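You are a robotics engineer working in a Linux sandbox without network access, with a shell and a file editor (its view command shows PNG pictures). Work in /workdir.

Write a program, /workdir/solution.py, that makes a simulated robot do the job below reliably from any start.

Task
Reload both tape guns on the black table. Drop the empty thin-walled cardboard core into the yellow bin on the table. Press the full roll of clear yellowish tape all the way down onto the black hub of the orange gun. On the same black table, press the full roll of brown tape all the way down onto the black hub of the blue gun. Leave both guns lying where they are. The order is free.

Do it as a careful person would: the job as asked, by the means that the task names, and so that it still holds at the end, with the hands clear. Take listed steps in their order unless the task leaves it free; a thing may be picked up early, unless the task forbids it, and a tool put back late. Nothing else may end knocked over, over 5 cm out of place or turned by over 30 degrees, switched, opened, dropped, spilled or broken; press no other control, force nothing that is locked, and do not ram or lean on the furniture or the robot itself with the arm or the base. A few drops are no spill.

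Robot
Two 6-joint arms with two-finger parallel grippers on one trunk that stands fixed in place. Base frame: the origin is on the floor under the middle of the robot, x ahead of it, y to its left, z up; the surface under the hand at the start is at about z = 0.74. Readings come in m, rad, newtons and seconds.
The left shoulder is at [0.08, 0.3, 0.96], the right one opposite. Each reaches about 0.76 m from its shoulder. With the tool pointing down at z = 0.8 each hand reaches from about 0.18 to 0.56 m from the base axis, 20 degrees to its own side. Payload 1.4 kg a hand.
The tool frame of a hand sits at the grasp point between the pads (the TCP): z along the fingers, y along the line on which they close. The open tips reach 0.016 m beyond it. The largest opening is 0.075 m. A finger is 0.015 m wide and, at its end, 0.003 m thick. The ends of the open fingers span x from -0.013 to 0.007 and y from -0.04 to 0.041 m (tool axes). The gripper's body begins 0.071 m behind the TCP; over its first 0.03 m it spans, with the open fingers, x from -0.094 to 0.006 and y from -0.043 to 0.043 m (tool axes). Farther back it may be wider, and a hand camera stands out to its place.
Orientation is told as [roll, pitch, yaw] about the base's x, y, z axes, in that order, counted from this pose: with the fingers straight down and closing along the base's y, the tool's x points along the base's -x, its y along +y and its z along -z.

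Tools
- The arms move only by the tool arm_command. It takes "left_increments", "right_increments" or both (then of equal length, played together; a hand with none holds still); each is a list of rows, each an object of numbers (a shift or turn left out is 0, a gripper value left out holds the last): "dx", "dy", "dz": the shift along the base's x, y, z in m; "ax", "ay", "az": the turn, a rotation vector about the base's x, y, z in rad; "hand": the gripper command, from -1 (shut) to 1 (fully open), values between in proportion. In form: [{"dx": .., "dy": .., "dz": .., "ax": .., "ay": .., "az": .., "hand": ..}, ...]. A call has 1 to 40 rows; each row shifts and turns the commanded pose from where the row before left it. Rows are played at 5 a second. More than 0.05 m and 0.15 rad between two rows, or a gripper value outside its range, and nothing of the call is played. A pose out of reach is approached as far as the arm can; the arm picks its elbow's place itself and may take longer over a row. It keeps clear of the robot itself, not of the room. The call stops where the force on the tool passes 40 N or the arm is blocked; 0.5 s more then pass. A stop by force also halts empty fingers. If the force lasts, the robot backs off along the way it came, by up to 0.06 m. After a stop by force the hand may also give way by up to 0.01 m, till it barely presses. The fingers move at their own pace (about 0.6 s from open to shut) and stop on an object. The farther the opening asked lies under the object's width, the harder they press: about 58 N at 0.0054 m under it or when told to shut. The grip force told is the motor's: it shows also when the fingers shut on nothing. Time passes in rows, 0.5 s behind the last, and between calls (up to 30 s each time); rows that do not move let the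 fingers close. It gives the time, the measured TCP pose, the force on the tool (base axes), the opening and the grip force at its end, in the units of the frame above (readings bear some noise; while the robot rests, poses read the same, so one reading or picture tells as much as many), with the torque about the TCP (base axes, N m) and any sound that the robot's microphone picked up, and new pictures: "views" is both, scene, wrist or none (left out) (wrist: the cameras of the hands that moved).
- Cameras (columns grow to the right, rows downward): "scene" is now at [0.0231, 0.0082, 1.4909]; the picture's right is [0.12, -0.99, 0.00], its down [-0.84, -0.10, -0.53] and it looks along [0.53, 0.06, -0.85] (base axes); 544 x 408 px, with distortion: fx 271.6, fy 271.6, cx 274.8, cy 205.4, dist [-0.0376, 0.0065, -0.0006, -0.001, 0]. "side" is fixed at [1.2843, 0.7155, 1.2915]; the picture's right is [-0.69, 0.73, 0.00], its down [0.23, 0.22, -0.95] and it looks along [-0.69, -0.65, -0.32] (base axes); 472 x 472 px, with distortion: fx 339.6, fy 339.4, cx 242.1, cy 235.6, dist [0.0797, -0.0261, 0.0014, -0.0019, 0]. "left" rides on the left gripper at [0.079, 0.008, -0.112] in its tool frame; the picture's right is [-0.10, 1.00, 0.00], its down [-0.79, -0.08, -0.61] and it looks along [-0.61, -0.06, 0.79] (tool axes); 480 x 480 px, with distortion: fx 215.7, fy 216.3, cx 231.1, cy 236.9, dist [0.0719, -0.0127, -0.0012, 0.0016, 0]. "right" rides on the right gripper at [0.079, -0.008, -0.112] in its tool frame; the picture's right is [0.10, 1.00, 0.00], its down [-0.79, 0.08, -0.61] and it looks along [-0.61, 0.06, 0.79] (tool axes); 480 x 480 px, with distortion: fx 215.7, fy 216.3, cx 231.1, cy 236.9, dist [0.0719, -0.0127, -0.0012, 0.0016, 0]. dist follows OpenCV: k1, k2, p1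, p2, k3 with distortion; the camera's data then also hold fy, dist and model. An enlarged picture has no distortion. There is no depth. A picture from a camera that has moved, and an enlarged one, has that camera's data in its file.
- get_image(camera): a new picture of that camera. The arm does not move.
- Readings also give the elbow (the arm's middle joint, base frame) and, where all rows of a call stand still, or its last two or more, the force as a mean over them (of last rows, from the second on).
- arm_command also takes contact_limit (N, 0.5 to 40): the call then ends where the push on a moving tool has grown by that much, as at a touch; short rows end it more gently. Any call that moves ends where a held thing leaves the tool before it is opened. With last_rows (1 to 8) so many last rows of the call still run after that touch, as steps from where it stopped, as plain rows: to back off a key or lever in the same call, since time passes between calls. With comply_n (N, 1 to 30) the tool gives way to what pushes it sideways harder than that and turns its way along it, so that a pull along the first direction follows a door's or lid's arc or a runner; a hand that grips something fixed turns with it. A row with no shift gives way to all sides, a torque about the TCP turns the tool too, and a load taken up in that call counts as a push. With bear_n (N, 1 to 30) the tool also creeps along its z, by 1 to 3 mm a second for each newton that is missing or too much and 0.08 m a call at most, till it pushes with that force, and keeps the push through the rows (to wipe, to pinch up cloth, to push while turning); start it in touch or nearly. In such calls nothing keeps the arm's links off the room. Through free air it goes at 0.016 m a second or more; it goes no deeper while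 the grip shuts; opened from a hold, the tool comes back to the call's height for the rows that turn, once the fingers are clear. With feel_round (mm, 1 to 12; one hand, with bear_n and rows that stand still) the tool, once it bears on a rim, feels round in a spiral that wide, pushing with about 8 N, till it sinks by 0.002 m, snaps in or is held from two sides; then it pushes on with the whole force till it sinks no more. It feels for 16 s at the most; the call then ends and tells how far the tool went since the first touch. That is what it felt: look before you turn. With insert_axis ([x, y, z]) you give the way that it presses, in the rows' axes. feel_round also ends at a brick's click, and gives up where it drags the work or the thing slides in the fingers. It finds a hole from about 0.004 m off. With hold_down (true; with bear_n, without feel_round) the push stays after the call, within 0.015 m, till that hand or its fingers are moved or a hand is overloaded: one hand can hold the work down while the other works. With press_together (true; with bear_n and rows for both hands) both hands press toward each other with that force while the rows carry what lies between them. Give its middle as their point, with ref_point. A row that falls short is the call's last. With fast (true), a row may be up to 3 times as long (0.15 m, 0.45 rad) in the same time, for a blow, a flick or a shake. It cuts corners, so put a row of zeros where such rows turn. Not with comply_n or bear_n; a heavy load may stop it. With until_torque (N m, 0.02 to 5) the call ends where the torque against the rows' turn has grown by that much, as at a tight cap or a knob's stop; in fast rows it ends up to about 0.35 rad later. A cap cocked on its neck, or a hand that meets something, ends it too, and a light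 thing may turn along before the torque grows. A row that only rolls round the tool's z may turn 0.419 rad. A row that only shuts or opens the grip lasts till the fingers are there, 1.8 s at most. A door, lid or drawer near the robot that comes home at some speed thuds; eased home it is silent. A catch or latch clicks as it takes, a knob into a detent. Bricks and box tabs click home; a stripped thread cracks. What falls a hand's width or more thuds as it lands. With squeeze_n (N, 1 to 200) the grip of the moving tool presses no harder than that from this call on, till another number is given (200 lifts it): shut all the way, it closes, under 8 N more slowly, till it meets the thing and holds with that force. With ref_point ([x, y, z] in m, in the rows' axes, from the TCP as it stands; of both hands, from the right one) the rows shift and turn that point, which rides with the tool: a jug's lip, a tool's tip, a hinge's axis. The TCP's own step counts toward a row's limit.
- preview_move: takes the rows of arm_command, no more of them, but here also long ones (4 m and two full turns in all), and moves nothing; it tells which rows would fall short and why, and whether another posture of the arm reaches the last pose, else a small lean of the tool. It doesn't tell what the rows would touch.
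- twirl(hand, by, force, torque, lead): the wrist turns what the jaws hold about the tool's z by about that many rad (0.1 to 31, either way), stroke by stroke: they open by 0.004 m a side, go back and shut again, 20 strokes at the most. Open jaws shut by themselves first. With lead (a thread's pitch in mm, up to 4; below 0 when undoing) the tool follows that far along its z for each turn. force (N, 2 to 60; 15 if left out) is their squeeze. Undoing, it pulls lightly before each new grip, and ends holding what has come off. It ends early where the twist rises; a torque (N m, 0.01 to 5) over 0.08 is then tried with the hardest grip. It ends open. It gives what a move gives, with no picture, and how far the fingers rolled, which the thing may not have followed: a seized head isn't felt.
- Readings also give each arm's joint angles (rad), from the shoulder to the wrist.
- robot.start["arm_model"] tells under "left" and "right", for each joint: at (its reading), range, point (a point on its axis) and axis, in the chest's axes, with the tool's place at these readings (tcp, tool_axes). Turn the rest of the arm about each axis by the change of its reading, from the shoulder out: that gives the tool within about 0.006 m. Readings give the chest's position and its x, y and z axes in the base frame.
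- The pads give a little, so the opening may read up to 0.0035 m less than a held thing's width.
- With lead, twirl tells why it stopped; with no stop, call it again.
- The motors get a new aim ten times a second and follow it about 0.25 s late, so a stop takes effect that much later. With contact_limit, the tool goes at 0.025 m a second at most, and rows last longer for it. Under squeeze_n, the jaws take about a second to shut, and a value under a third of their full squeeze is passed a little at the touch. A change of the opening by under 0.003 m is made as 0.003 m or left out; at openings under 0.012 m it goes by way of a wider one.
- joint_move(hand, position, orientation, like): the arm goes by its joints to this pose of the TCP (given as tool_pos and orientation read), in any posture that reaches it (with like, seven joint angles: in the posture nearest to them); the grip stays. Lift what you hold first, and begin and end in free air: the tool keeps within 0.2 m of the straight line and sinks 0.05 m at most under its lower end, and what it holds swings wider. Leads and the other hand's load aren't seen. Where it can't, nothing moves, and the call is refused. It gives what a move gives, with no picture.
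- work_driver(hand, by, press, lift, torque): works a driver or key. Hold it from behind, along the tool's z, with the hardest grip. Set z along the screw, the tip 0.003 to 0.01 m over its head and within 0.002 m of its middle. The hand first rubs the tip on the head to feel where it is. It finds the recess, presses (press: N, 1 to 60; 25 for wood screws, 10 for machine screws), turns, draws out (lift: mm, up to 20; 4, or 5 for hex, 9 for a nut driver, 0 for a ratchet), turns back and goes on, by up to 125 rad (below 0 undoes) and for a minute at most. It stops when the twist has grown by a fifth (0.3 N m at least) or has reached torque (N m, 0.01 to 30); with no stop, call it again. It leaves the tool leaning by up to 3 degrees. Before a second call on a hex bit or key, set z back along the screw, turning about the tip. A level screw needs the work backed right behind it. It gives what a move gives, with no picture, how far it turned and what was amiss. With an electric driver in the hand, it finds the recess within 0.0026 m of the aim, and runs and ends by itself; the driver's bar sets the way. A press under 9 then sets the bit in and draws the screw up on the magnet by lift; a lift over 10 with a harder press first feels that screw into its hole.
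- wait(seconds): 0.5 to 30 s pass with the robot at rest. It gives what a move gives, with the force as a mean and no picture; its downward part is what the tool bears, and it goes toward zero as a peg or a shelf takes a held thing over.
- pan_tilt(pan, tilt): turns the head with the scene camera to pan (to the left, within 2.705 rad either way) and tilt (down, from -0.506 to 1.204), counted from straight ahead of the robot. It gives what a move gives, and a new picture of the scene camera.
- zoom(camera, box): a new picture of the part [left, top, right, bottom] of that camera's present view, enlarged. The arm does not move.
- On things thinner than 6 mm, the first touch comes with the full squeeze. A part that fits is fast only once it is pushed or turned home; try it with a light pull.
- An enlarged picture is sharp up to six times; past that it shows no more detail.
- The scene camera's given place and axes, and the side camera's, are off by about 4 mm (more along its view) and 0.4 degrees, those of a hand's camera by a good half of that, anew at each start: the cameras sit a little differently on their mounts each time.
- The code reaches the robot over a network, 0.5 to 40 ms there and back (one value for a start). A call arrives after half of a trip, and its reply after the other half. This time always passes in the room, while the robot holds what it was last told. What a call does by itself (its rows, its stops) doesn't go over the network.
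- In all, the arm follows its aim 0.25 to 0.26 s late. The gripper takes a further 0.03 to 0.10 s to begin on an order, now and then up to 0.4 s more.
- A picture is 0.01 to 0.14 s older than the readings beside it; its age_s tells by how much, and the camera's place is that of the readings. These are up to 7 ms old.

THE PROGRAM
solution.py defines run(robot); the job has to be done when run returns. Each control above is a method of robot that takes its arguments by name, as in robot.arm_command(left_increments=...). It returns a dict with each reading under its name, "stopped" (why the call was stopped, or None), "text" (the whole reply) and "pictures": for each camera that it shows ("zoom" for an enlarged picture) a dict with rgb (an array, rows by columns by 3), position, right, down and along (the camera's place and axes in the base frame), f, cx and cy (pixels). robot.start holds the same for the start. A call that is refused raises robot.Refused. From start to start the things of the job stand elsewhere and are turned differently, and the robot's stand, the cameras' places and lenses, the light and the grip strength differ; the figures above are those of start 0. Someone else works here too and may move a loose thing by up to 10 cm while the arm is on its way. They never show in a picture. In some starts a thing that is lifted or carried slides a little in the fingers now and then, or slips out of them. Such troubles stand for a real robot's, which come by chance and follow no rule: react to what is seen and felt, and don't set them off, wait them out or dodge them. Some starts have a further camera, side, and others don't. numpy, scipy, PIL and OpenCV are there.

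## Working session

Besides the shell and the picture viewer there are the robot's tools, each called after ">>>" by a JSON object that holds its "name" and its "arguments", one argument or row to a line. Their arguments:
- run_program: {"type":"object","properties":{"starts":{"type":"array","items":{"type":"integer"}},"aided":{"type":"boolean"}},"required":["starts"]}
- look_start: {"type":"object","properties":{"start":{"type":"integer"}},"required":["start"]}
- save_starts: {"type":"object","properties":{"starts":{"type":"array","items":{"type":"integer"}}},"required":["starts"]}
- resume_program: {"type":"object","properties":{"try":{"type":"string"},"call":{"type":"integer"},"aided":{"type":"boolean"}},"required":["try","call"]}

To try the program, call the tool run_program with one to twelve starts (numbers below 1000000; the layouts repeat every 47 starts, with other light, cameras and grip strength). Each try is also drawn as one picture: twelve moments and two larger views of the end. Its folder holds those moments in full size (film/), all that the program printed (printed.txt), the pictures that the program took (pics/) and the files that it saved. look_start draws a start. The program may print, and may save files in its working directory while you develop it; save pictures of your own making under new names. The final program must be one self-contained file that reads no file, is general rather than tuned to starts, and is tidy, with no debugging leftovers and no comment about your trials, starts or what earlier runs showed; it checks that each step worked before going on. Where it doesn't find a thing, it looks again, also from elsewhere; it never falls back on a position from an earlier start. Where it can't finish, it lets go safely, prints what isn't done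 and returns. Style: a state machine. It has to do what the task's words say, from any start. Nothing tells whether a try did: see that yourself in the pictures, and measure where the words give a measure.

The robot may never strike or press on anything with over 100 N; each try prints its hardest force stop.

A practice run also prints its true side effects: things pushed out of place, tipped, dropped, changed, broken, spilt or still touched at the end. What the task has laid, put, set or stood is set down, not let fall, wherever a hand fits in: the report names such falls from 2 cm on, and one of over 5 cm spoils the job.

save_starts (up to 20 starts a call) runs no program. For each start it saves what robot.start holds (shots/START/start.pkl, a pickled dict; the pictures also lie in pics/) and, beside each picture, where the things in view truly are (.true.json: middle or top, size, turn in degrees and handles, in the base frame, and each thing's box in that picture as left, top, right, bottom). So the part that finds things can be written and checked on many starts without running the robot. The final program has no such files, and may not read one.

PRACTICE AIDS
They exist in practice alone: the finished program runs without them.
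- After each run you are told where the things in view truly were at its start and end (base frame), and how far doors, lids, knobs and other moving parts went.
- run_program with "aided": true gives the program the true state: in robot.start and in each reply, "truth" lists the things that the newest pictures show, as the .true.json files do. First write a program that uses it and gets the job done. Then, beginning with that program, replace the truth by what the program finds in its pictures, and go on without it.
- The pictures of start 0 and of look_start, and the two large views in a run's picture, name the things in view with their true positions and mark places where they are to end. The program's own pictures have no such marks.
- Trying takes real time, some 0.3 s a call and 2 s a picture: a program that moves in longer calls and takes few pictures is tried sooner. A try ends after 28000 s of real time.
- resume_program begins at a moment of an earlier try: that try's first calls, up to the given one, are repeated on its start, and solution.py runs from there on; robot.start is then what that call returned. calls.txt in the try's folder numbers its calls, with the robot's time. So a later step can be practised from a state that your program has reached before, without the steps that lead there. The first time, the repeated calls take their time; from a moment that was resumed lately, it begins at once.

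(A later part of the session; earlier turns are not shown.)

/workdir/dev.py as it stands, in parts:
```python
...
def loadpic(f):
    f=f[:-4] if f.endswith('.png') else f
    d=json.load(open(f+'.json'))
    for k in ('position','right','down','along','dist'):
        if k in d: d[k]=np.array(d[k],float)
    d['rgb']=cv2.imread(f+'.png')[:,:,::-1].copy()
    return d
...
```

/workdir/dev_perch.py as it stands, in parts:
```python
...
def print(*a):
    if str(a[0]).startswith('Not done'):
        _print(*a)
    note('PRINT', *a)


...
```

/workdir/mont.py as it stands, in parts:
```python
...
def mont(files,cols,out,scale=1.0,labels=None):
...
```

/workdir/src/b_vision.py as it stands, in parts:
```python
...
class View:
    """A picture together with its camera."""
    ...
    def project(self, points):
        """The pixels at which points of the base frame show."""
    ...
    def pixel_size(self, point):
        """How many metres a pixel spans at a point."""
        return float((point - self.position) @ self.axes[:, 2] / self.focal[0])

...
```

```bash
cd /workdir; awk '/HACK drop brown/{p=1} p' runs/026_start3/log.txt | awk '/===== PRESS/{q=1} q' | cut -c7-190 | grep -v "zoom scene\|cpu\|get_image" | head -50; for s in 2 6 108 13; do grep -n "HACK" runs/026_start$s/log.txt; done; cat runs/026_start2/calls.txt | tail -50 | head -12 | cut -c1-120
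```

```text
# ===== PRESS brown
# way 90.074 low 0.0 z 0.975 0.975 0.987 0.981 0.951
# 167 arm_command l n20 t217.4 pos[0.5173, 0.276, 0.9515] gap 0.0750 F[4.5, -0.7, 1.5]
# bias [-1.  -0.8 -3.7] [1.2 0.4 0.3] 0.756
# 169 arm_command l n5 t219.1 pos[0.5196, 0.2769, 0.9127] gap 0.0750 F[2.7, -0.2, 1.2]
# 170 arm_command l n2 t220.1 pos[0.519, 0.2773, 0.9104] gap 0.0750 F[-2.5, 0.5, 0.5]
# bias [ 0.4  0.6 -0.2] [1.  1.  0.4] 0.7
# 172 arm_command l n4 t221.9 pos[0.5194, 0.2773, 0.8851] gap 0.0750 F[0.2, 0.6, 1.4]
# 173 arm_command l n3 t223.1 pos[0.5186, 0.2782, 0.879] gap 0.0750 F[-2.2, 0.2, 1.6]
#    TRUE brown [0.505, 0.266, 0.821] t15 yNone
# 174 arm_command l n3 t224.2 pos[0.5198, 0.2779, 0.8642] gap 0.0750 F[1.3, -0.8, 1.4]
#    TRUE brown [0.519, 0.297, 0.782] t0 yNone | Bhub [0.518, 0.297, 0.746] tNone y-102.0
# 175 arm_command l n3 t225.3 pos[0.5205, 0.2763, 0.8556] gap 0.0750 F[-0.7, -0.4, 1.9]
# 176 arm_command l n3 t226.5 pos[0.5196, 0.2765, 0.8453] gap 0.0750 F[-0.1, -0.1, 1.0]
# 177 arm_command l n3 t227.6 pos[0.519, 0.2767, 0.8351] gap 0.0750 F[-0.7, -0.6, 2.5]
# 178 arm_command l n3 t228.8 pos[0.5246, 0.2795, 0.8343] gap 0.0748 F[3.1, 0.5, 6.1]
#    TRUE brown [0.519, 0.298, 0.783] t0 yNone
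# 179 arm_command l n3 t229.9 pos[0.5261, 0.2802, 0.8336] gap 0.0748 F[2.7, 0.8, 9.8]
# 180 arm_command l n4 t231.2 pos[0.5259, 0.2797, 0.8327] gap 0.0748 F[-3.0, 1.8, 10.5]
#    TRUE brown [0.519, 0.297, 0.783] t0 yNone
# 181 arm_command l n4 t232.6 pos[0.5259, 0.2795, 0.8323] gap 0.0748 F[-5.3, 2.6, 13.2]
# 182 arm_command l n4 t233.9 pos[0.526, 0.2796, 0.8311] gap 0.0746 F[0.4, 1.6, 17.7]
# pressed 17.7 [  7.3   2.3 -41.3]
# 183 arm_command l n5 t235.5 pos[0.5273, 0.2814, 0.8338] gap 0.0748 F[-1.2, 1.2, 0.2]
# 184 arm_command l n2 t236.4 pos[0.5218, 0.2811, 0.8356] gap 0.0750 F[4.2, 0.1, -2.1]
#    TRUE brown [0.519, 0.297, 0.782] t0 yNone
# 185 arm_command l n3 t237.6 pos[0.5275, 0.281, 0.8516] gap 0.0750 F[1.3, 0.0, -2.3]
# 186 arm_command l n4 t238.9 pos[0.5283, 0.2806, 0.8938] gap 0.0750 F[0.8, -0.1, -1.1]
# ===== SURVEY brown
# way 124.046 low 0.0 z 0.901 0.976 0.982 0.975 0.975
# 187 arm_command l n22 t243.8 pos[0.0902, 0.559, 0.9759] gap 0.0750 F[0.4, 3.5, 1.3]
# 188 pan_tilt {'pan': 0.0, 'tilt': 0.95}
# world {'core': ([820.3, -339.3, 815.5], np.float64(0.2)), 'brown': ([520.8, 298.6, 818.8], np.float64(0.0)), 'clear': ([447.3, 22.8, 819.1], np.float64(0.0))} {'orange': [447.5, 22.0
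# ===== CHOOSE brown
138:      # HACK drop clear [14.6 -1.5 15.3]
253:      # HACK drop brown [13.3  5.7 25.3]
135:      # HACK drop clear [ 2.   7.4 10.4]
435:      # HACK drop brown [ 1.9 -8.1 27.7]
275:      # HACK drop clear [ 3.2  6.  23.5]
386:      # HACK drop brown [  1.2 -11.   29.8]
133:      # HACK drop clear [12.7 -0.9 17.2]
275:      # HACK drop brown [ 1.3 -0.  23. ]
144 179.6 s zoom
145 179.7 s zoom
146 179.9 s zoom
147 188.2 s pan_tilt
148 189.4 s zoom
149 189.5 s zoom
150 189.7 s zoom
151 190.1 s zoom
152 190.4 s zoom
153 190.7 s zoom
154 191.1 s zoom
155 191.2 s zoom
```

```bash
cd /workdir; cat > /tmp/m.py <<'E'
import sys; sys.path.insert(0,'/workdir')
from solution import *
from dev import loadpic
from mont import mont
import glob
items=[('026_start2',(0.523,0.203,0.823)),('026_start6',(0.577,0.109,0.828)),('026_start108',(0.699,-0.124,0.828)),('026_start13',(0.517,-0.043,0.829)),
('026_start108',(0.546,-0.199,0.798)),('026_start105',(0.76,-0.058,0.798)),('025_start9129',(0.246,-0.259,0.798)),('025_start58',(0.647,-0.093,0.822))]
ims=[]
for r,c in items:
    c=np.array(c); best=None
    for f in sorted(glob.glob(f'runs/{r}/pics/*.png'))[-45:]:
        if 'zoom' not in f and 'scene' not in f: continue
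        v=View(loadpic(f))
        ps=v.pixel_size(c); p=v.project(c); h=0.1/ps
        if (p-0.75*h>0).all() and (p+0.75*h<v.size).all() and (best is None or ps<best[0]): best=ps,f,p,h,v
    ps,f,p,h,v=best; print(f,round(ps*1000,2))
    M=np.array([[150/h,0,150-150/h*p[0]],[0,150/h,150-150/h*p[1]]])
    ims.append(cv2.warpAffine(np.ascontiguousarray(v.rgb[...,::-1]).astype(np.uint8),M,(300,300),flags=cv2.INTER_CUBIC))
mont(ims,4,'v/odd.png',1.0,[r for r,_ in items])
E
python3 /tmp/m.py; sed -n 1,58p src/b_vision.py
```

```text
runs/026_start2/pics/185_zoom.png 0.45
runs/026_start6/pics/412_zoom.png 0.46
runs/026_start108/pics/257_zoom.png 0.65
runs/026_start13/pics/270_zoom.png 0.51
runs/026_start108/pics/292_zoom.png 0.64
runs/026_start105/pics/220_zoom.png 0.54
runs/025_start9129/pics/356_scene.png 2.49
runs/025_start58/pics/271_zoom.png 0.48

# ---------------------------------------------------------------- seeing

class View:
    """A picture together with its camera."""

    def __init__(self, picture):
        self.rgb = np.asarray(picture["rgb"], np.float32)
        self.white = self.rgb.min(axis=2)
        self.size = np.array(self.white.shape[::-1])
        self.position = np.array(picture["position"], float)
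        axes = np.array([picture["right"], picture["down"], picture["along"]], float).T
        self.axes = Rotation.from_matrix(axes).as_matrix()
        self.focal = np.array([picture["f"], picture.get("fy", picture["f"])], float)
        self.middle = np.array([picture["cx"], picture["cy"]], float)
        self.dist = np.array(picture.get("dist", np.zeros(5)), float)

    def project(self, points):
        """The pixels at which points of the base frame show."""
        local = (np.asarray(points, float) - self.position) @ self.axes
        depth = np.maximum(local[..., 2], 1e-3)
        x, y = (np.clip(local[..., i] / depth, -1.8, 1.8) for i in (0, 1))
        k1, k2, p1, p2, k3 = self.dist
        r = x * x + y * y
        gain = 1 + r * (k1 + r * (k2 + r * k3))
        bent = np.stack([x * gain + 2 * p1 * x * y + p2 * (r + 2 * x * x),
                         y * gain + p1 * (r + 2 * y * y) + 2 * p2 * x * y], -1)
        return bent * self.focal + self.middle

    def shows(self, points, margin=0):
        pixels = self.project(points)
        return ((pixels >= margin) & (pixels <= self.size - 1 - margin)).all(-1)

    def pixel_size(self, point):
        """How many metres a pixel spans at a point."""
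        return float((point - self.position) @ self.axes[:, 2] / self.focal[0])

    def at_pixels(self, image, pixels, mode="nearest"):
        return map_coordinates(image, [pixels[..., 1], pixels[..., 0]], order=1, mode=mode)

    def sample(self, image, points):
        return self.at_pixels(image, self.project(points), "constant")

    def colours_at(self, pixels):
        return np.stack([self.at_pixels(self.rgb[..., i], pixels, "constant") for i in range(3)], -1)

    def colours(self, points):
        return self.colours_at(self.project(points))


def blur(image, sigma):
    return cv2.GaussianBlur(image, (0, 0), sigma)


@dataclass
class Rim:
    """The bright cardboard circle at a tube's end; support is the share of it that was seen."""
    centre: np.ndarray
```

```bash
cd /workdir && ls && wc -l solution.py src/*.py
```

```text
build.py
cal.py
camerr.pkl
d_.py
dev.py
dev_perch.py
dev_spill.py
dev_tail.py
ed.py
exp_head.py
hand_best.pkl
jerr.py
kin.py
lg.sh
mont.py
pics
runs
shots
sl.sh
solution.py
solution_v6.py.bak
src
src_v2
src_v3
src_v4
src_v5
src_v6
src_v7
start0
summ.py
t_bin.py
t_cost.py
t_fall.py
t_far.py
t_geo.py
t_hand.py
t_held.py
t_lag.py
t_lying.py
t_plan.py
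t_plate.py
t_push.py
t_rad.py
t_rim.py
t_sag.py
t_scale.py
t_see.py
t_show.py
t_things.py
t_told.py
t_yaw.py
tab.py
v
  1528 solution.py
   115 src/a_base.py
   188 src/b_vision.py
   154 src/c_things.py
   273 src/d_arm.py
   198 src/e_world.py
   266 src/f_plan.py
   341 src/g_job.py
  3063 total
```

```bash
cd /workdir && cat src/a_base.py src/b_vision.py
```

```text
"""Reload two tape guns and drop the spent core into the bin.

The core and the two rolls are all "tubes": each is found by the bright cardboard rim at its
upper end and is taken by its wall. The head camera finds the things and guides each roll
onto its hub; the hand cameras guide the grasps and the pressing. The job is a state machine
that surveys the table after each step and picks the next one from what it sees:

    SURVEY -> CHOOSE -> APPROACH -> GRASP -> DROP            -> SURVEY    (core into the bin)
                                          -> ALIGN -> MOUNT  -> SURVEY    (roll onto its hub)
                                          -> STAND           -> SURVEY    (to a handier place)
                     -> PRESS                                -> SURVEY    (roll all the way down)
                     -> END

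A step whose check fails leads to RECOVER, which sets down what is held and clears the hand.
"""
from collections import Counter
from dataclasses import dataclass, field
from enum import Enum, auto

import cv2
import numpy as np
from scipy.ndimage import map_coordinates, maximum_filter
from scipy.optimize import least_squares, minimize
from scipy.spatial.transform import Rotation, Slerp

# Sizes of the things, in metres.
TABLE = 0.740                                   # height of the table's top
TUBE_HEIGHT = 0.072
BORE, CARD = 0.0384, 0.0421                     # inner and outer radius of the cardboard
RADIUS = {"core": CARD, "clear": 0.058, "brown": 0.056}
TAPE_EDGE, TAPE_INSET = 0.0579, 0.0006          # a full roll's outer edge: radius, depth under the rim
SEAT, HUB_TOP, KNOB_TOP = 0.0063, 0.072, 0.0893  # heights of a gun's parts over the table
ON_HUB = HUB_TOP - 0.005                        # a roll whose foot is lower has the hub in its bore
BIN_SIZE = np.array([0.235, 0.150, 0.125])
GUN_OF = {"clear": "orange", "brown": "blue"}

# Openings of the gripper: the widest, and the play beside a wall when taking it and letting it go.
OPEN = 0.075
GRASP_PLAY = 0.026
RELEASE_PLAY = 0.016
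DROP_OPENING = 0.03

# The least scores at which a knob and the bin count as found.
KNOB_MATCH = 0.58
BIN_MATCH = 1.7

UP = np.array([0.0, 0.0, 1.0])
FINGERS_DOWN = np.diag([-1.0, 1.0, -1.0])


# ---------------------------------------------------------------- geometry

def wall(kind):
    """The thickness of a tube's wall."""
    return RADIUS[kind] - BORE


def unit(v):
    return v / np.maximum(np.linalg.norm(v, axis=-1, keepdims=True), 1e-12)


def turn(vector):
    return Rotation.from_rotvec(vector).as_matrix()


def turn_vector(matrix):
    return Rotation.from_matrix(matrix).as_rotvec()


def turn_onto(a, b):
    """The smallest rotation that takes the unit vector a to b."""
    return turn(unit(np.cross(a, b)) * angle_between(a, b))


def angle_between(a, b):
    return float(np.arctan2(np.linalg.norm(np.cross(a, b)), a @ b))


def flat(v):
    return np.asarray(v) * [1.0, 1.0, 0.0]


def gap_xy(a, b):
    return float(np.linalg.norm(flat(a - b)))


def heading(angle):
    angle = np.asarray(angle, float)
    return np.stack([np.cos(angle), np.sin(angle), np.zeros_like(angle)], -1)


def bearing(v):
    return float(np.arctan2(v[1], v[0]))


def spokes(normal, count):
    """Unit vectors evenly spread round a normal."""
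    return heading(np.arange(count) * 2 * np.pi / count) @ turn_onto(UP, normal).T


def grid(*axes):
    return np.stack(np.meshgrid(*axes, indexing="ij"), -1)


def span(half, step):
    """Evenly spaced values from -half to half."""
    count = int(round(half / step))
    return np.arange(-count, count + 1) * step


def peaks(score, apart, count):
    """Indices of the highest local maxima of an array."""
    found = np.argwhere((score == maximum_filter(score, apart)) & (score > 0))
    return [tuple(i) for i in sorted(found, key=lambda i: -score[tuple(i)])[:count]]


# ---------------------------------------------------------------- seeing

class View:
    """A picture together with its camera."""

    def __init__(self, picture):
        self.rgb = np.asarray(picture["rgb"], np.float32)
        self.white = self.rgb.min(axis=2)
        self.size = np.array(self.white.shape[::-1])
        self.position = np.array(picture["position"], float)
        axes = np.array([picture["right"], picture["down"], picture["along"]], float).T
        self.axes = Rotation.from_matrix(axes).as_matrix()
        self.focal = np.array([picture["f"], picture.get("fy", picture["f"])], float)
        self.middle = np.array([picture["cx"], picture["cy"]], float)
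        self.dist = np.array(picture.get("dist", np.zeros(5)), float)

    def project(self, points):
        """The pixels at which points of the base frame show."""
        local = (np.asarray(points, float) - self.position) @ self.axes
        depth = np.maximum(local[..., 2], 1e-3)
        x, y = (np.clip(local[..., i] / depth, -1.8, 1.8) for i in (0, 1))
        k1, k2, p1, p2, k3 = self.dist
        r = x * x + y * y
        gain = 1 + r * (k1 + r * (k2 + r * k3))
        bent = np.stack([x * gain + 2 * p1 * x * y + p2 * (r + 2 * x * x),
                         y * gain + p1 * (r + 2 * y * y) + 2 * p2 * x * y], -1)
        return bent * self.focal + self.middle

    def shows(self, points, margin=0):
        pixels = self.project(points)
        return ((pixels >= margin) & (pixels <= self.size - 1 - margin)).all(-1)

    def pixel_size(self, point):
        """How many metres a pixel spans at a point."""
        return float((point - self.position) @ self.axes[:, 2] / self.focal[0])

    def at_pixels(self, image, pixels, mode="nearest"):
        return map_coordinates(image, [pixels[..., 1], pixels[..., 0]], order=1, mode=mode)

    def sample(self, image, points):
        return self.at_pixels(image, self.project(points), "constant")

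    def colours_at(self, pixels):
        return np.stack([self.at_pixels(self.rgb[..., i], pixels, "constant") for i in range(3)], -1)

    def colours(self, points):
        return self.colours_at(self.project(points))


def blur(image, sigma):
    return cv2.GaussianBlur(image, (0, 0), sigma)


@dataclass
class Rim:
    """The bright cardboard circle at a tube's end; support is the share of it that was seen."""
    centre: np.ndarray
    normal: np.ndarray
    support: float = 1.0

    @property
    def tilt(self):
        return angle_between(self.normal, UP)

    @property
    def foot(self):
        return self.centre - TUBE_HEIGHT * self.normal

    @property
    def low(self):
        """Whether the tube stands upright on the table, or hardly above it."""
        return self.tilt < 0.04 and abs(self.foot[2] - TABLE) < 0.02


def ridge_image(view, sigma):
    """Thin bright lines, relative to their surroundings."""
    wide = blur(view.white, 3 * sigma)
    return np.clip((blur(view.white, sigma) - wide) / (wide + 20), -0.3, 0.3)


def rim_guesses(view, places, normal, sigma, apart, count):
    """Those of a grid of places round which a rim-sized bright circle shows best."""
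    ridge = ridge_image(view, sigma)
    circle = (BORE + CARD) / 2 * spokes(normal, 32)
    score = sum(view.sample(ridge, places + offset) for offset in circle) / len(circle)
    return [places[i] for i in peaks(score, apart, count)]


def crossings(pixels, reach, strength):
    """Where a strength peaks along the normals of a closed curve: whether it does, the pixels, the normals."""
    across = unit((np.roll(pixels, -1, 0) - np.roll(pixels, 1, 0))[:, ::-1] * [1, -1])
    shifts = span(reach, 0.25)
    values, least = strength(pixels[:, None] + across[:, None] * shifts[:, None], across[:, None])
    rows, best = np.arange(len(values)), values.argmax(1)
    seen = (best > 0) & (best < len(shifts) - 1)
    best = np.clip(best, 1, len(shifts) - 2)
    before, top, after = (values[rows, best + i] for i in (-1, 0, 1))
    shift = shifts[best] + 0.125 * (before - after) / np.minimum(before - 2 * top + after, -1e-6)
    return seen & (top > least[rows, best]), pixels + across * shift[:, None], across


def card_band(view, centre, out, reach):
    """Where the cardboard band lies round a supposed rim: brighter than the bore, and unlike what is outside."""
    inner, outer = view.project(centre + BORE * out), view.project(centre + CARD * out)

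    def strength(pixels, across):
        width = ((outer - inner)[:, None] * across).sum(-1, keepdims=True)
        half, outward = np.maximum(abs(width) / 2, 1.0), np.sign(width) * across
        bore, first, last, beyond = (view.colours_at(pixels + offset * outward)
                                     for offset in (-half - 0.9, 0.9 - half, half - 0.9, half + 0.9))
        rise, fall = first.min(-1) - bore.min(-1), last.min(-1) - beyond.min(-1)
        fall = np.maximum(fall, 0.25 * np.linalg.norm(last - beyond, axis=-1) * (half[..., 0] > 1.7))
        return np.sqrt(np.maximum(rise, 0) * fall), 5 + 0.07 * first.min(-1)

    return crossings((inner + outer) / 2, reach, strength)


def colour_edge(view, circle, reach):
    """Where the colour changes most round a supposed circle."""
    def strength(pixels, across):
        a, b = (view.colours_at(pixels + side * across) for side in (-1.2, 1.2))
        return np.linalg.norm(a - b, axis=-1), 8 + 0.04 * np.linalg.norm(a + b, axis=-1)

    return crossings(view.project(circle), reach, strength)


def refine_rim(view, centre, normal, full):
    """Fit a rim's place and tilt; of a full roll, the outer edges of the tape are fitted as well."""
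    frame = turn_onto(UP, normal)
    out = spokes(normal, 90)
    near = out @ unit(view.position - centre) > 0.05
    band = (CARD - BORE) / view.pixel_size(centre)
    circles = [((BORE + CARD) / 2 * out, True)]
    if full:
        circles.append((TAPE_EDGE * out - TAPE_INSET * normal, True))
        circles.append((TAPE_EDGE * out - (TUBE_HEIGHT - TAPE_INSET) * normal, near))
    points = np.concatenate([circle for circle, _ in circles])
    visible = np.concatenate([np.broadcast_to(shown, len(out)) for _, shown in circles])
    state = np.zeros(5)

    def pose(x):
        return centre + x[:3] * 0.01, turn(frame[:, :2] @ x[3:] * 0.12)

    for reach in (max(1.3 * band, 5), max(0.8 * band, 3.5), 3, 2):
        place, tilt = pose(state)
        found = [card_band(view, place, out @ tilt.T, reach)]
        found += [colour_edge(view, place + circle @ tilt.T, reach) for circle, _ in circles[1:]]
        seen, pixels, across = map(np.concatenate, zip(*found))
        seen &= visible
        if seen[:len(out)].sum() < 20:
            return None

        def misses(x):
            place, tilt = pose(x)
            off = (view.project(place + points[seen] @ tilt.T) - pixels[seen]) * across[seen]
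            return np.r_[off.sum(1), 0.1 * x[:3], 0.3 * x[3:]]

        fit = least_squares(misses, state, loss="cauchy", f_scale=reach / 6, max_nfev=20)
        state = fit.x
    place, tilt = pose(state)
    return Rim(place, tilt @ normal, float((abs(fit.fun[:-5]) < 0.6).sum() / visible.sum()))


def find_rim(view, centre, normal=UP, within=0.02, least=0.4, full=False, lean=0.0):
    """The best rim near a supposed one, or None; with lean, tilts that far from the supposed one are tried too."""
    frame = turn_onto(UP, unit(centre - view.position))
    layers = span(within, 0.04 * np.linalg.norm(centre - view.position))
    places = centre + grid(span(within, 0.0015), span(within, 0.0015), layers) @ frame.T
    sigma = max(0.0013 / view.pixel_size(centre), 1.0)
    tilts = [normal]
    if lean:
        tilts += [*unit(normal + 0.5 * lean * spokes(normal, 6)), *unit(normal + lean * spokes(normal, 10))]
    best = None
    for tilt in tilts:
        guesses = rim_guesses(view, places, tilt, sigma, 3, 3)
        guesses += rim_guesses(view, places[:, :, len(layers) // 2], tilt, sigma, 3, 1)
        for guess in guesses:
            rim = refine_rim(view, guess, tilt, full)
            if rim is None or np.linalg.norm(rim.centre - centre) >= 2 * within:
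                continue
            if rim.support > 0.7:
                return rim
            if rim.support >= (best.support if best else least):
                best = rim
        if best and best.support > 0.55:
            break
    return best
```

```bash
cd /workdir && cat src/c_things.py src/d_arm.py
```

```text
def tube_kind(view, rim):
    """Tell the tubes apart by what lies just outside the cardboard."""
    out = spokes(rim.normal, 48)
    card = np.median(view.colours(rim.centre + (BORE + CARD) / 2 * out), axis=0)
    wound = view.colours(rim.centre + 0.049 * out) / np.maximum(card, 1)
    red, green, _ = np.median(wound, axis=0)
    if np.quantile(wound[:, 0], 0.35) < 0.36:
        return "core"
    return "brown" if red > 1.08 * green else "clear"


def paint(rgb, colour):
    """How much each pixel is of a gun's or the bin's colour, from 0 to 1."""
    red, green, blue = np.moveaxis(rgb, -1, 0)
    if colour == "orange":
        share = (red - 1.2 * green) / (red + 25) / 0.3
    elif colour == "blue":
        share = ((blue - red) / (blue + 40) - 0.25) / 0.25 * (green > 0.3 * blue)
    else:
        share = ((np.minimum(red, green) - blue) / (np.maximum(red, green) + 25) - 0.3) / 0.3
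    return np.clip(share, 0, 1).astype(np.float32)


def gun_guesses(view, places, colour):
    """Those of a grid of places round which most of a gun's colour shows."""
    step = abs(places[1, 0, 0] - places[0, 0, 0])
    colours = view.colours(places)
    bright = np.clip(colours.max(-1) / 150, 0, 1)
    score = blur(paint(colours, colour) * bright, 0.04 / step)
    return [places[i] for i in peaks(score - 0.01, int(0.12 / step), 3)]


def knob_pattern(lean, step):
    """A hub's top as seen on the plane of its knob; lean is the shift per unit of depth."""
    xy = grid(span(0.045, step), span(0.045, step))

    def disc(radius, depth):
        return np.linalg.norm(xy - lean * depth, axis=-1) < radius

    nut, washer = disc(0.0055, -0.002), disc(0.0078, 0.0)
    knob = np.any([disc(0.0113, depth) for depth in np.linspace(0, 0.011, 6)], axis=0)
    mask = (disc(0.026, 0.017) | disc(0.0135, 0.0)).astype(np.float32)
    colour = (knob & ~washer & ~nut).astype(np.float32)
    white = np.maximum(nut, 0.4 * washer).astype(np.float32)
    return blur(colour, 0.0007 / step), blur(white, 0.0007 / step), mask


def find_knob(view, around, within, colour):
    """The middle of a hub's knob on the level of `around`, and how well it matches."""
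    step = 0.0005 if within < 0.05 else 0.001
    sight = view.position - around
    pattern, white, mask = knob_pattern(sight[:2] / sight[2], step)
    offsets = span(within + 0.045, step)
    places = around + grid(offsets, offsets, [0.0])[:, :, 0]
    colours = view.colours(places)

    def match(image, template):
        image = image + 0.02 * (np.indices(image.shape).sum(0) % 2).astype(np.float32)
        return np.nan_to_num(cv2.matchTemplate(image, template, cv2.TM_CCOEFF_NORMED, mask=mask))

    score = (match(paint(colours, colour), pattern) + match(colours.min(-1) / 255, white)) / 2
    row, column = np.unravel_index(score.argmax(), score.shape)
    return places[row + len(mask) // 2, column + len(mask) // 2], float(score.max())


def gun_heading(view, hub, colour):
    """Which way a gun lies: the turn that best lays its painted parts on its colour."""
    handle = [(x, 0.27 * x - 0.027 + side, 0.055) for x in np.linspace(0.11, 0.2, 7) for side in (-0.013, 0.013)]
    head = [(x, y, 0.082) for x in (0.025, 0.035, 0.06, 0.07) for y in (-0.092, -0.108)]
    plate = [(x, y, 0.003) for x in (0.03, 0.05) for y in (-0.05, -0.07)]
    parts = np.array(handle + head + plate)
    painted = blur(paint(view.rgb, colour), 0.004 / view.pixel_size(hub))
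    angles = np.radians(np.arange(0.0, 360.0, 2.0))
    return max(angles, key=lambda a: view.sample(painted, hub + parts @ turn(a * UP).T).mean())


class BinFinder:
    """Scores poses (x, y, turn) of the bin against a picture. Its x runs from its low end to its high end."""

    # Corners: the four at the top, the four at the bottom, the two of the low end's edge.
    CORNERS = np.array([(x * (BIN_SIZE[0] / 2 - inset), y * (BIN_SIZE[1] / 2 - inset), z)
                        for z, inset, count in ((BIN_SIZE[2], 0.001, 4), (0.0, 0.006, 4), (0.068, 0.003, 2))
                        for x, y in [(-1, -1), (-1, 1), (1, 1), (1, -1)][:count]])
    WALLS = np.array([(8, 9, 5, 4), (1, 2, 6, 5), (2, 3, 7, 6), (3, 0, 4, 7)])
    OUTWARD = np.array([(-1, 0, 0), (0, 1, 0), (1, 0, 0), (0, -1, 0)])

    def __init__(self, view):
        self.view = view
        red, green, blue = np.moveaxis(view.rgb, -1, 0)
        self.yellow = np.clip((np.log((np.minimum(red, green) + 6) / (blue + 6)) - 0.25) / 0.4, 0, 1)
        self.vivid = np.clip((np.minimum(red, green) - blue) / 100, 0, 1)

    def corners(self, pose):
        """The pixels of the bin's corners."""
        return self.view.project(Placed(np.r_[pose[:2], TABLE], pose[2]).to_base(self.CORNERS))

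    def patch_score(self, pose, yellow):
        """Yellow within the silhouette, less what yellow lies just outside it."""
        pixels = self.corners(pose)
        margin = max(int(0.12 * np.ptp(pixels, axis=0).min()), 1)
        low = np.clip(pixels.min(0).astype(int) - margin - 1, 0, self.view.size - 2)
        high = np.clip(pixels.max(0).astype(int) + margin + 2, low + 2, self.view.size)
        yellow = yellow[low[1]:high[1], low[0]:high[0]]
        inside = np.zeros(yellow.shape, np.uint8)
        for face in [*self.WALLS, (4, 5, 6, 7)]:
            cv2.fillConvexPoly(inside, np.round((pixels[list(face)] - low) * 16).astype(np.int32), 1, shift=4)
        around = cv2.dilate(inside, np.ones((2 * margin + 1,) * 2, np.uint8)) - inside
        return cv2.mean(yellow, inside)[0] - cv2.mean(yellow, around)[0]

    def edge_score(self, pose, image, reach):
        """The share of the bin's visible edges that the picture shows."""
        sight = Placed(np.r_[pose[:2], TABLE], pose[2]).to_own(self.view.position)
        facing = self.OUTWARD @ sight > abs(self.OUTWARD) @ BIN_SIZE / 2
        edges = [*self.WALLS[:, :2], (0, 8), (1, 9), *self.WALLS[facing, 2:]]
        edges += [self.WALLS[i, [0, 3]] for i in range(4) if facing[i] or facing[i - 1]]
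        ends = self.corners(pose)[np.array(edges)]
        along = ends[:, 1] - ends[:, 0]
        across = unit(along[:, ::-1] * [1, -1]) * reach
        points = ends[:, None, 0] + along[:, None] * np.linspace(0.06, 0.94, 14)[:, None]
        left, right = points + across[:, None], points - across[:, None]
        step = sum(abs(self.view.at_pixels(channel, left) - self.view.at_pixels(channel, right)) for channel in image)
        return float(np.average(np.tanh(step / 0.25).mean(1), weights=np.linalg.norm(along, axis=1) + 1e-6))

    def guesses(self, places):
        """Those of a grid of places at which a bin-sized patch of vivid yellow shows."""
        step = abs(places[1, 0, 0] - places[0, 0, 0])
        yellow = self.view.sample(self.vivid, places)
        score = blur(yellow, 0.05 / step) - 0.8 * blur(yellow, 0.13 / step)
        return [places[i] for i in peaks(score, int(0.12 / step), 4)]

    def fit(self, around):
        """The best pose near a place, and its score."""
        def polish(score, pose, size):
            simplex = np.vstack([pose, pose + np.diag([size, size, 8 * size])])
            options = dict(initial_simplex=simplex, xatol=size / 15, fatol=1e-3, maxfev=90)
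            result = minimize(lambda p: -score(p), pose, method="Nelder-Mead", options=options)
            return result.x, -result.fun

        def patch(pose):
            return self.patch_score(pose, self.yellow)

        def patch_and_edges(width):
            sigma = max(width / self.view.pixel_size(around), 0.7)
            image = [blur(np.log(self.view.rgb[..., i] + 25), sigma) for i in (0, 2)]
            return lambda pose: patch(pose) + self.edge_score(pose, image, 1.5 * sigma)

        coarse, fine = patch_and_edges(0.005), patch_and_edges(0.001)
        rough = [polish(patch, np.r_[around[:2], angle], 0.03) for angle in np.arange(8) * np.pi / 4]
        rough.sort(key=lambda fit: -fit[1])
        poses = [pose + [0, 0, flip] for pose, _ in rough[:3] for flip in (0, np.pi)]
        fits = [polish(fine, polish(coarse, pose, 0.01)[0], 0.003) for pose in poses]
        pose, score = max(fits, key=lambda fit: fit[1])
        return pose, score + self.patch_score(pose, self.vivid)

# ---------------------------------------------------------------- the arms

CAMERA = np.array([0.079, 0.0, -0.112])         # the hand camera, in the tool's axes
TIP = np.array([0.007, 0.0, 0.016])             # the fingertips' leading corner, likewise


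class Setback(Exception):
    """A step did not go as planned."""


def tool_axes(yaw, pitch):
    """Tool axes for fingers that close level and lean forward by pitch along a heading."""
    yaw, pitch = np.broadcast_arrays(yaw, pitch)
    ahead, cos, sin = heading(yaw), np.cos(pitch)[..., None], np.sin(pitch)[..., None]
    return np.stack([-cos * ahead - sin * UP, np.cross(UP, ahead), sin * ahead - cos * UP], -1)


def apply(axes, vector):
    return (axes @ np.asarray(vector)[..., None])[..., 0]


class Linkage:
    """Closed-form kinematics of an arm, in the angles swing, shoulder, elbow, bend, lean, roll."""

    def __init__(self, model, chest):
        joints = [0, 1, 3, 4, 5, 6]
        point = np.array(model["point"])[joints] + chest
        axis = unit(np.array(model["axis"])[joints])
        tcp, axes = np.array(model["tcp"]) + chest, np.array(model["tool_axes"]).T
        wrist = point[5] + axis[5] * ((point[4] - point[5]) @ axis[5])
        self.base = np.array([point[0, 0], point[0, 1], point[1, 2]])
        self.offset = gap_xy(point[1], point[0])
        self.upper, self.fore, self.link = np.linalg.norm(np.diff([*point[1:4], wrist], axis=0), axis=1)
        self.wrist = (wrist - tcp) @ axes
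        now = self.angles(tcp, axes)
        sense = []
        for i in range(6):
            nudge = turn(0.01 * axis[i])
            sense.append(np.sign(self.angles(point[i] + nudge @ (tcp - point[i]), nudge @ axes)[i] - now[i]))
        ranges = np.array(model["range"])[joints] - np.array(model["at"])[joints, None]
        self.low, self.high = np.sort(now[:, None] + np.array(sense)[:, None] * ranges, axis=1).T
        self.low[2] = max(self.low[2], 0.25)

    def angles(self, position, axes):
        """The angles that put the tool at a pose."""
        wrist = position + apply(axes, self.wrist) - self.base
        swing = np.arctan2(wrist[..., 1], wrist[..., 0])
        ahead, fingers = heading(swing), axes[..., 2]
        pitch = np.arctan2((fingers * ahead).sum(-1), -fingers[..., 2])
        lean = np.arcsin(np.clip((fingers * np.cross(UP, ahead)).sum(-1), -1, 1))
        out = np.hypot(wrist[..., 0], wrist[..., 1]) - self.offset - self.link * np.sin(pitch)
        rise = wrist[..., 2] + self.link * np.cos(pitch)
        cosine = (out ** 2 + rise ** 2 - self.upper ** 2 - self.fore ** 2) / (2 * self.upper * self.fore)
        elbow = np.arccos(np.clip(cosine, -1, 1)) - np.maximum(cosine - 1, 0)
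        shoulder = np.arctan2(out, rise) - np.arctan2(self.fore * np.sin(elbow), self.upper + self.fore * np.cos(elbow))
        back = tool_axes(swing, pitch)[..., 0]
        roll = np.arctan2((axes[..., 0] * np.cross(fingers, back)).sum(-1), (axes[..., 0] * back).sum(-1))
        return np.stack([swing, shoulder, elbow, np.pi - pitch - shoulder - elbow, lean, roll], -1)

    def joints(self, angles):
        """Places of the shoulder, the elbow, the forearm's end and the wrist."""
        ahead = heading(angles[..., 0])
        slopes = np.cumsum(angles[..., 1:4], -1)[..., None]
        lengths = np.array([self.upper, self.fore, self.link])[:, None]
        links = lengths * (np.sin(slopes) * ahead[..., None, :] + np.cos(slopes) * UP)
        shoulder = (self.base + self.offset * ahead)[..., None, :]
        return np.concatenate([shoulder, shoulder + np.cumsum(links, -2)], -2)

    def pose(self, angles):
        """The tool's pose at these angles."""
        level = tool_axes(angles[..., 0], np.pi - angles[..., 1:4].sum(-1))
        axes = level @ Rotation.from_euler("XZ", angles[..., 4:] * [-1, 1]).as_matrix()
        return self.joints(angles)[..., 3, :] - apply(axes, self.wrist), axes

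    def slack(self, position, axes):
        """How far the joint nearest to its end is from it; below zero the pose is out of reach."""
        angles = self.angles(position, axes)
        return np.minimum(angles - self.low, self.high - angles).min(-1)

    def nearest(self, position, axes):
        """The pose itself or, where that is out of reach, one close to it."""
        if self.slack(position, axes) >= 0:
            return position, axes
        angles = self.angles(position, axes)
        angles[1:4] += np.array([-0.5, 1.0, -0.5]) * max(self.low[2] - angles[2], 0)
        return self.pose(np.clip(angles, self.low, self.high))


@dataclass
class Load:
    """A tube in the fingers: its rim's centre and normal in the tool's axes."""
    kind: str
    centre: np.ndarray
    normal: np.ndarray

    @property
    def in_sight(self):
        """Whether the hand camera stands far enough above the rim to measure it."""
        return (CAMERA - self.centre) @ self.normal > 0.03

    @property
    def depth(self):
        """How far the fingertips reach into the tube."""
        return (self.centre - TIP) @ self.normal

    def rim(self, position, axes):
        return Rim(position + apply(axes, self.centre), apply(axes, self.normal))

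    def balls(self):
        """Balls (x, y, z, radius) that fill the tube, in the tool's axes."""
        out, size = spokes(self.normal, 12), 0.012
        top, bottom = (self.centre - depth * self.normal for depth in (size, TUBE_HEIGHT - size))
        ring = (RADIUS[self.kind] - size) * out
        rings = [top + ring, bottom + ring, bottom + 0.02 * out[::3]]
        return np.pad(np.concatenate(rings), ((0, 0), (0, 1)), constant_values=size)


def hand_balls(opening):
    """Balls (x, y, z, radius) that fill the gripper and its camera, in the tool's axes."""
    finger = [(0.003, 0.002, 0.012, 0.004), (-0.006, 0.002, 0.012, 0.004), (0.001, 0.004, -0.006, 0.006),
              (-0.014, 0.003, -0.006, 0.005), (-0.001, 0.008, -0.026, 0.009), (-0.024, 0.006, -0.026, 0.008),
              (-0.004, 0.012, -0.047, 0.012), (-0.04, 0.01, -0.047, 0.012), (-0.006, 0.016, -0.068, 0.014),
              (-0.045, 0.014, -0.068, 0.014), (-0.084, 0.008, -0.068, 0.011)]
    fingers = [(x, side * (opening / 2 + y), z, r) for side in (1, -1) for x, y, z, r in finger]
    body = [(x, y, -0.09, 0.022) for x in (-0.015, -0.045, -0.075) for y in (-0.024, 0.024)]
    wrist = [(-0.044, 0, -0.13, 0.034), (-0.044, 0, -0.17, 0.04)]
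    camera = [(0.02, 0, -0.126, 0.01), (0.05, 0, -0.124, 0.01), (0.085, 0, -0.12, 0.026)]
    return np.array(fingers + body + wrist + camera)


class Arm:
    """One arm: what it was last told, what it reads, and its moves.

    The soft joints stop short of what they are told, so the arm keeps a lead (shift and turn)
    that it adds to its orders.
    """

    def __init__(self, link, name):
        self.link, self.name = link, name
        self.linkage = Linkage(link.reply["arm_model"][name], np.array(link.reply["chest position"]))
        self.load = None
        self.opening = OPEN
        self.told = self.pose
        self.lead = np.zeros(6)
        outward = np.sign(self.linkage.base[1]) * 1.45
        aside = flat(self.linkage.base) + 0.26 * heading(outward) + (TABLE + 0.235) * UP
        self.rest = aside, tool_axes(outward, 0.0)

    @property
    def pose(self):
        reply = self.link.reply
        axes = Rotation.from_euler("xyz", reply[self.name + "_orientation"]).as_matrix() @ FINGERS_DOWN
        return np.array(reply[self.name + "_tool_pos"], float), axes

    @property
    def gap(self):
        return self.link.reply[self.name + "_finger_gap"]

    @property
    def push(self):
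        """The upward force on the tool."""
        return self.link.reply[self.name + "_wrist_force"][2]

    @property
    def parked(self):
        return gap_xy(self.pose[0], self.rest[0]) < 0.05

    def pinches(self, kind):
        """Whether the fingers are shut on something as thick as that tube's wall."""
        return self.opening == 0 and max(wall(kind) - 0.005, 0.002) < self.gap < wall(kind) + 0.007

    def balls(self, position, axes, opening, load=None):
        """The hand, and what it holds, as balls in the base frame."""
        local = hand_balls(opening) if load is None else np.vstack([hand_balls(opening), load.balls()])
        return position[..., None, :] + local[:, :3] @ np.swapaxes(axes, -1, -2), local[:, 3]

    def play(self, poses, opening=None, still=0):
        """Send the tool through the poses, a row each, then stand for some rows."""
        rows, (position, axes) = [], self.told
        for next_position, next_axes in (self.linkage.nearest(*pose) for pose in poses):
            step = np.r_[next_position - position, turn_vector(next_axes @ axes.T)]
            parts = int(max(np.linalg.norm(step[:3]) / 0.049, np.linalg.norm(step[3:]) / 0.148)) + 1
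            rows += [dict(zip(("dx", "dy", "dz", "ax", "ay", "az"), map(float, step / parts))) for _ in range(parts)]
            position, axes = next_position, next_axes
        rows += [{"dx": 0.0} for _ in range(still)]
        if opening is not None:
            rows[0]["hand"] = float(np.clip(2 * opening / OPEN - 1, -1, 1))
            self.opening = opening
        for first in range(0, len(rows), 40):
            reply = self.link.call("arm_command", **{self.name + "_increments": rows[first:first + 40]})
            if reply["stopped"] or "as far as the arm can" in reply["text"]:
                self.told, self.lead = self.pose, np.zeros(6)
                raise Setback(f"the {self.name} arm stopped: {reply['stopped'] or 'out of reach'}")
        self.told = position, axes

    def line(self, position, axes, pace=0.02, opening=None, still=1):
        """Tell the tool a straight way to a pose."""
        start, start_axes = self.told
        spin = turn_vector(axes @ start_axes.T)
        count = int(max(np.linalg.norm(position - start) / pace, np.linalg.norm(spin) / 0.08)) + 1
        shares = np.arange(1, count + 1) / count
        self.play([(start + (position - start) * s, turn(spin * s) @ start_axes) for s in shares], opening, still)

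    def steer(self, position, axes, pace=0.012):
        """Move to a pose, leading the soft joints by what they fell short the last time."""
        self.line(position + self.lead[:3], turn(self.lead[3:]) @ axes, pace)
        return self.learn(position, axes)

    def settle(self, position, axes, within=0.003):
        """Steer to a pose again and again until the tool is there."""
        for _ in range(4):
            if abs(self.steer(position, axes)[:3]).max() < within:
                break

    def learn(self, position, axes):
        """Add to the lead how far the tool is from a pose that it was to reach; gives that miss."""
        reached, reached_axes = self.pose
        miss = np.r_[position - reached, turn_vector(axes @ reached_axes.T)]
        limit = np.repeat([0.035, 0.1], 3)
        self.lead = np.clip(self.lead + miss, -limit, limit)
        return miss

    def take_lead(self):
        """Take the lead from what the tool is told now; gives the tool's pose."""
        self.lead = np.zeros(6)
        self.learn(*self.told)
        return self.pose

    def rise(self, height):
        """Go straight up, at first in short steps that hold the tool to its line."""
        position, axes = self.take_lead()
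        for step in (0.01, 0.02, height):
            self.steer(position + step * UP, axes, pace=0.015)

    def push_down(self, distance, force):
        """Sink straight by a distance, or until the tool presses with a force; gives the distance left."""
        position, axes = self.take_lead()
        left, ordered, lift = distance, 0.0, self.lead[2]
        while left > 0.003:
            lag, strain = ordered - (distance - left), self.pose[0][2] - self.told[0][2]
            if lag > 0.1 or strain > 0.06 or (lag > 0.012 and self.push > force):
                break
            ordered += min(left, 0.01)
            self.lead[2] = lift
            self.steer(position - ordered * UP, axes, pace=0.006)
            left = distance - (position[2] - self.pose[0][2])
        return left

    def relax(self):
        """Stop straining against what the tool rests on."""
        self.line(*self.pose)
        self.lead = np.zeros(6)

    def grip(self, opening):
        self.play([], opening, still=4)


class Link:
    """The robot, with its newest readings."""

    def __init__(self, robot):
        self.robot, self.reply = robot, robot.start

    def call(self, name, **arguments):
        try:
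            reply = getattr(self.robot, name)(**arguments)
        except self.robot.Refused as refusal:
            raise Setback(f"{name} was refused: {refusal}") from refusal
        if "left_tool_pos" in reply:
            self.reply = reply
        return reply
```

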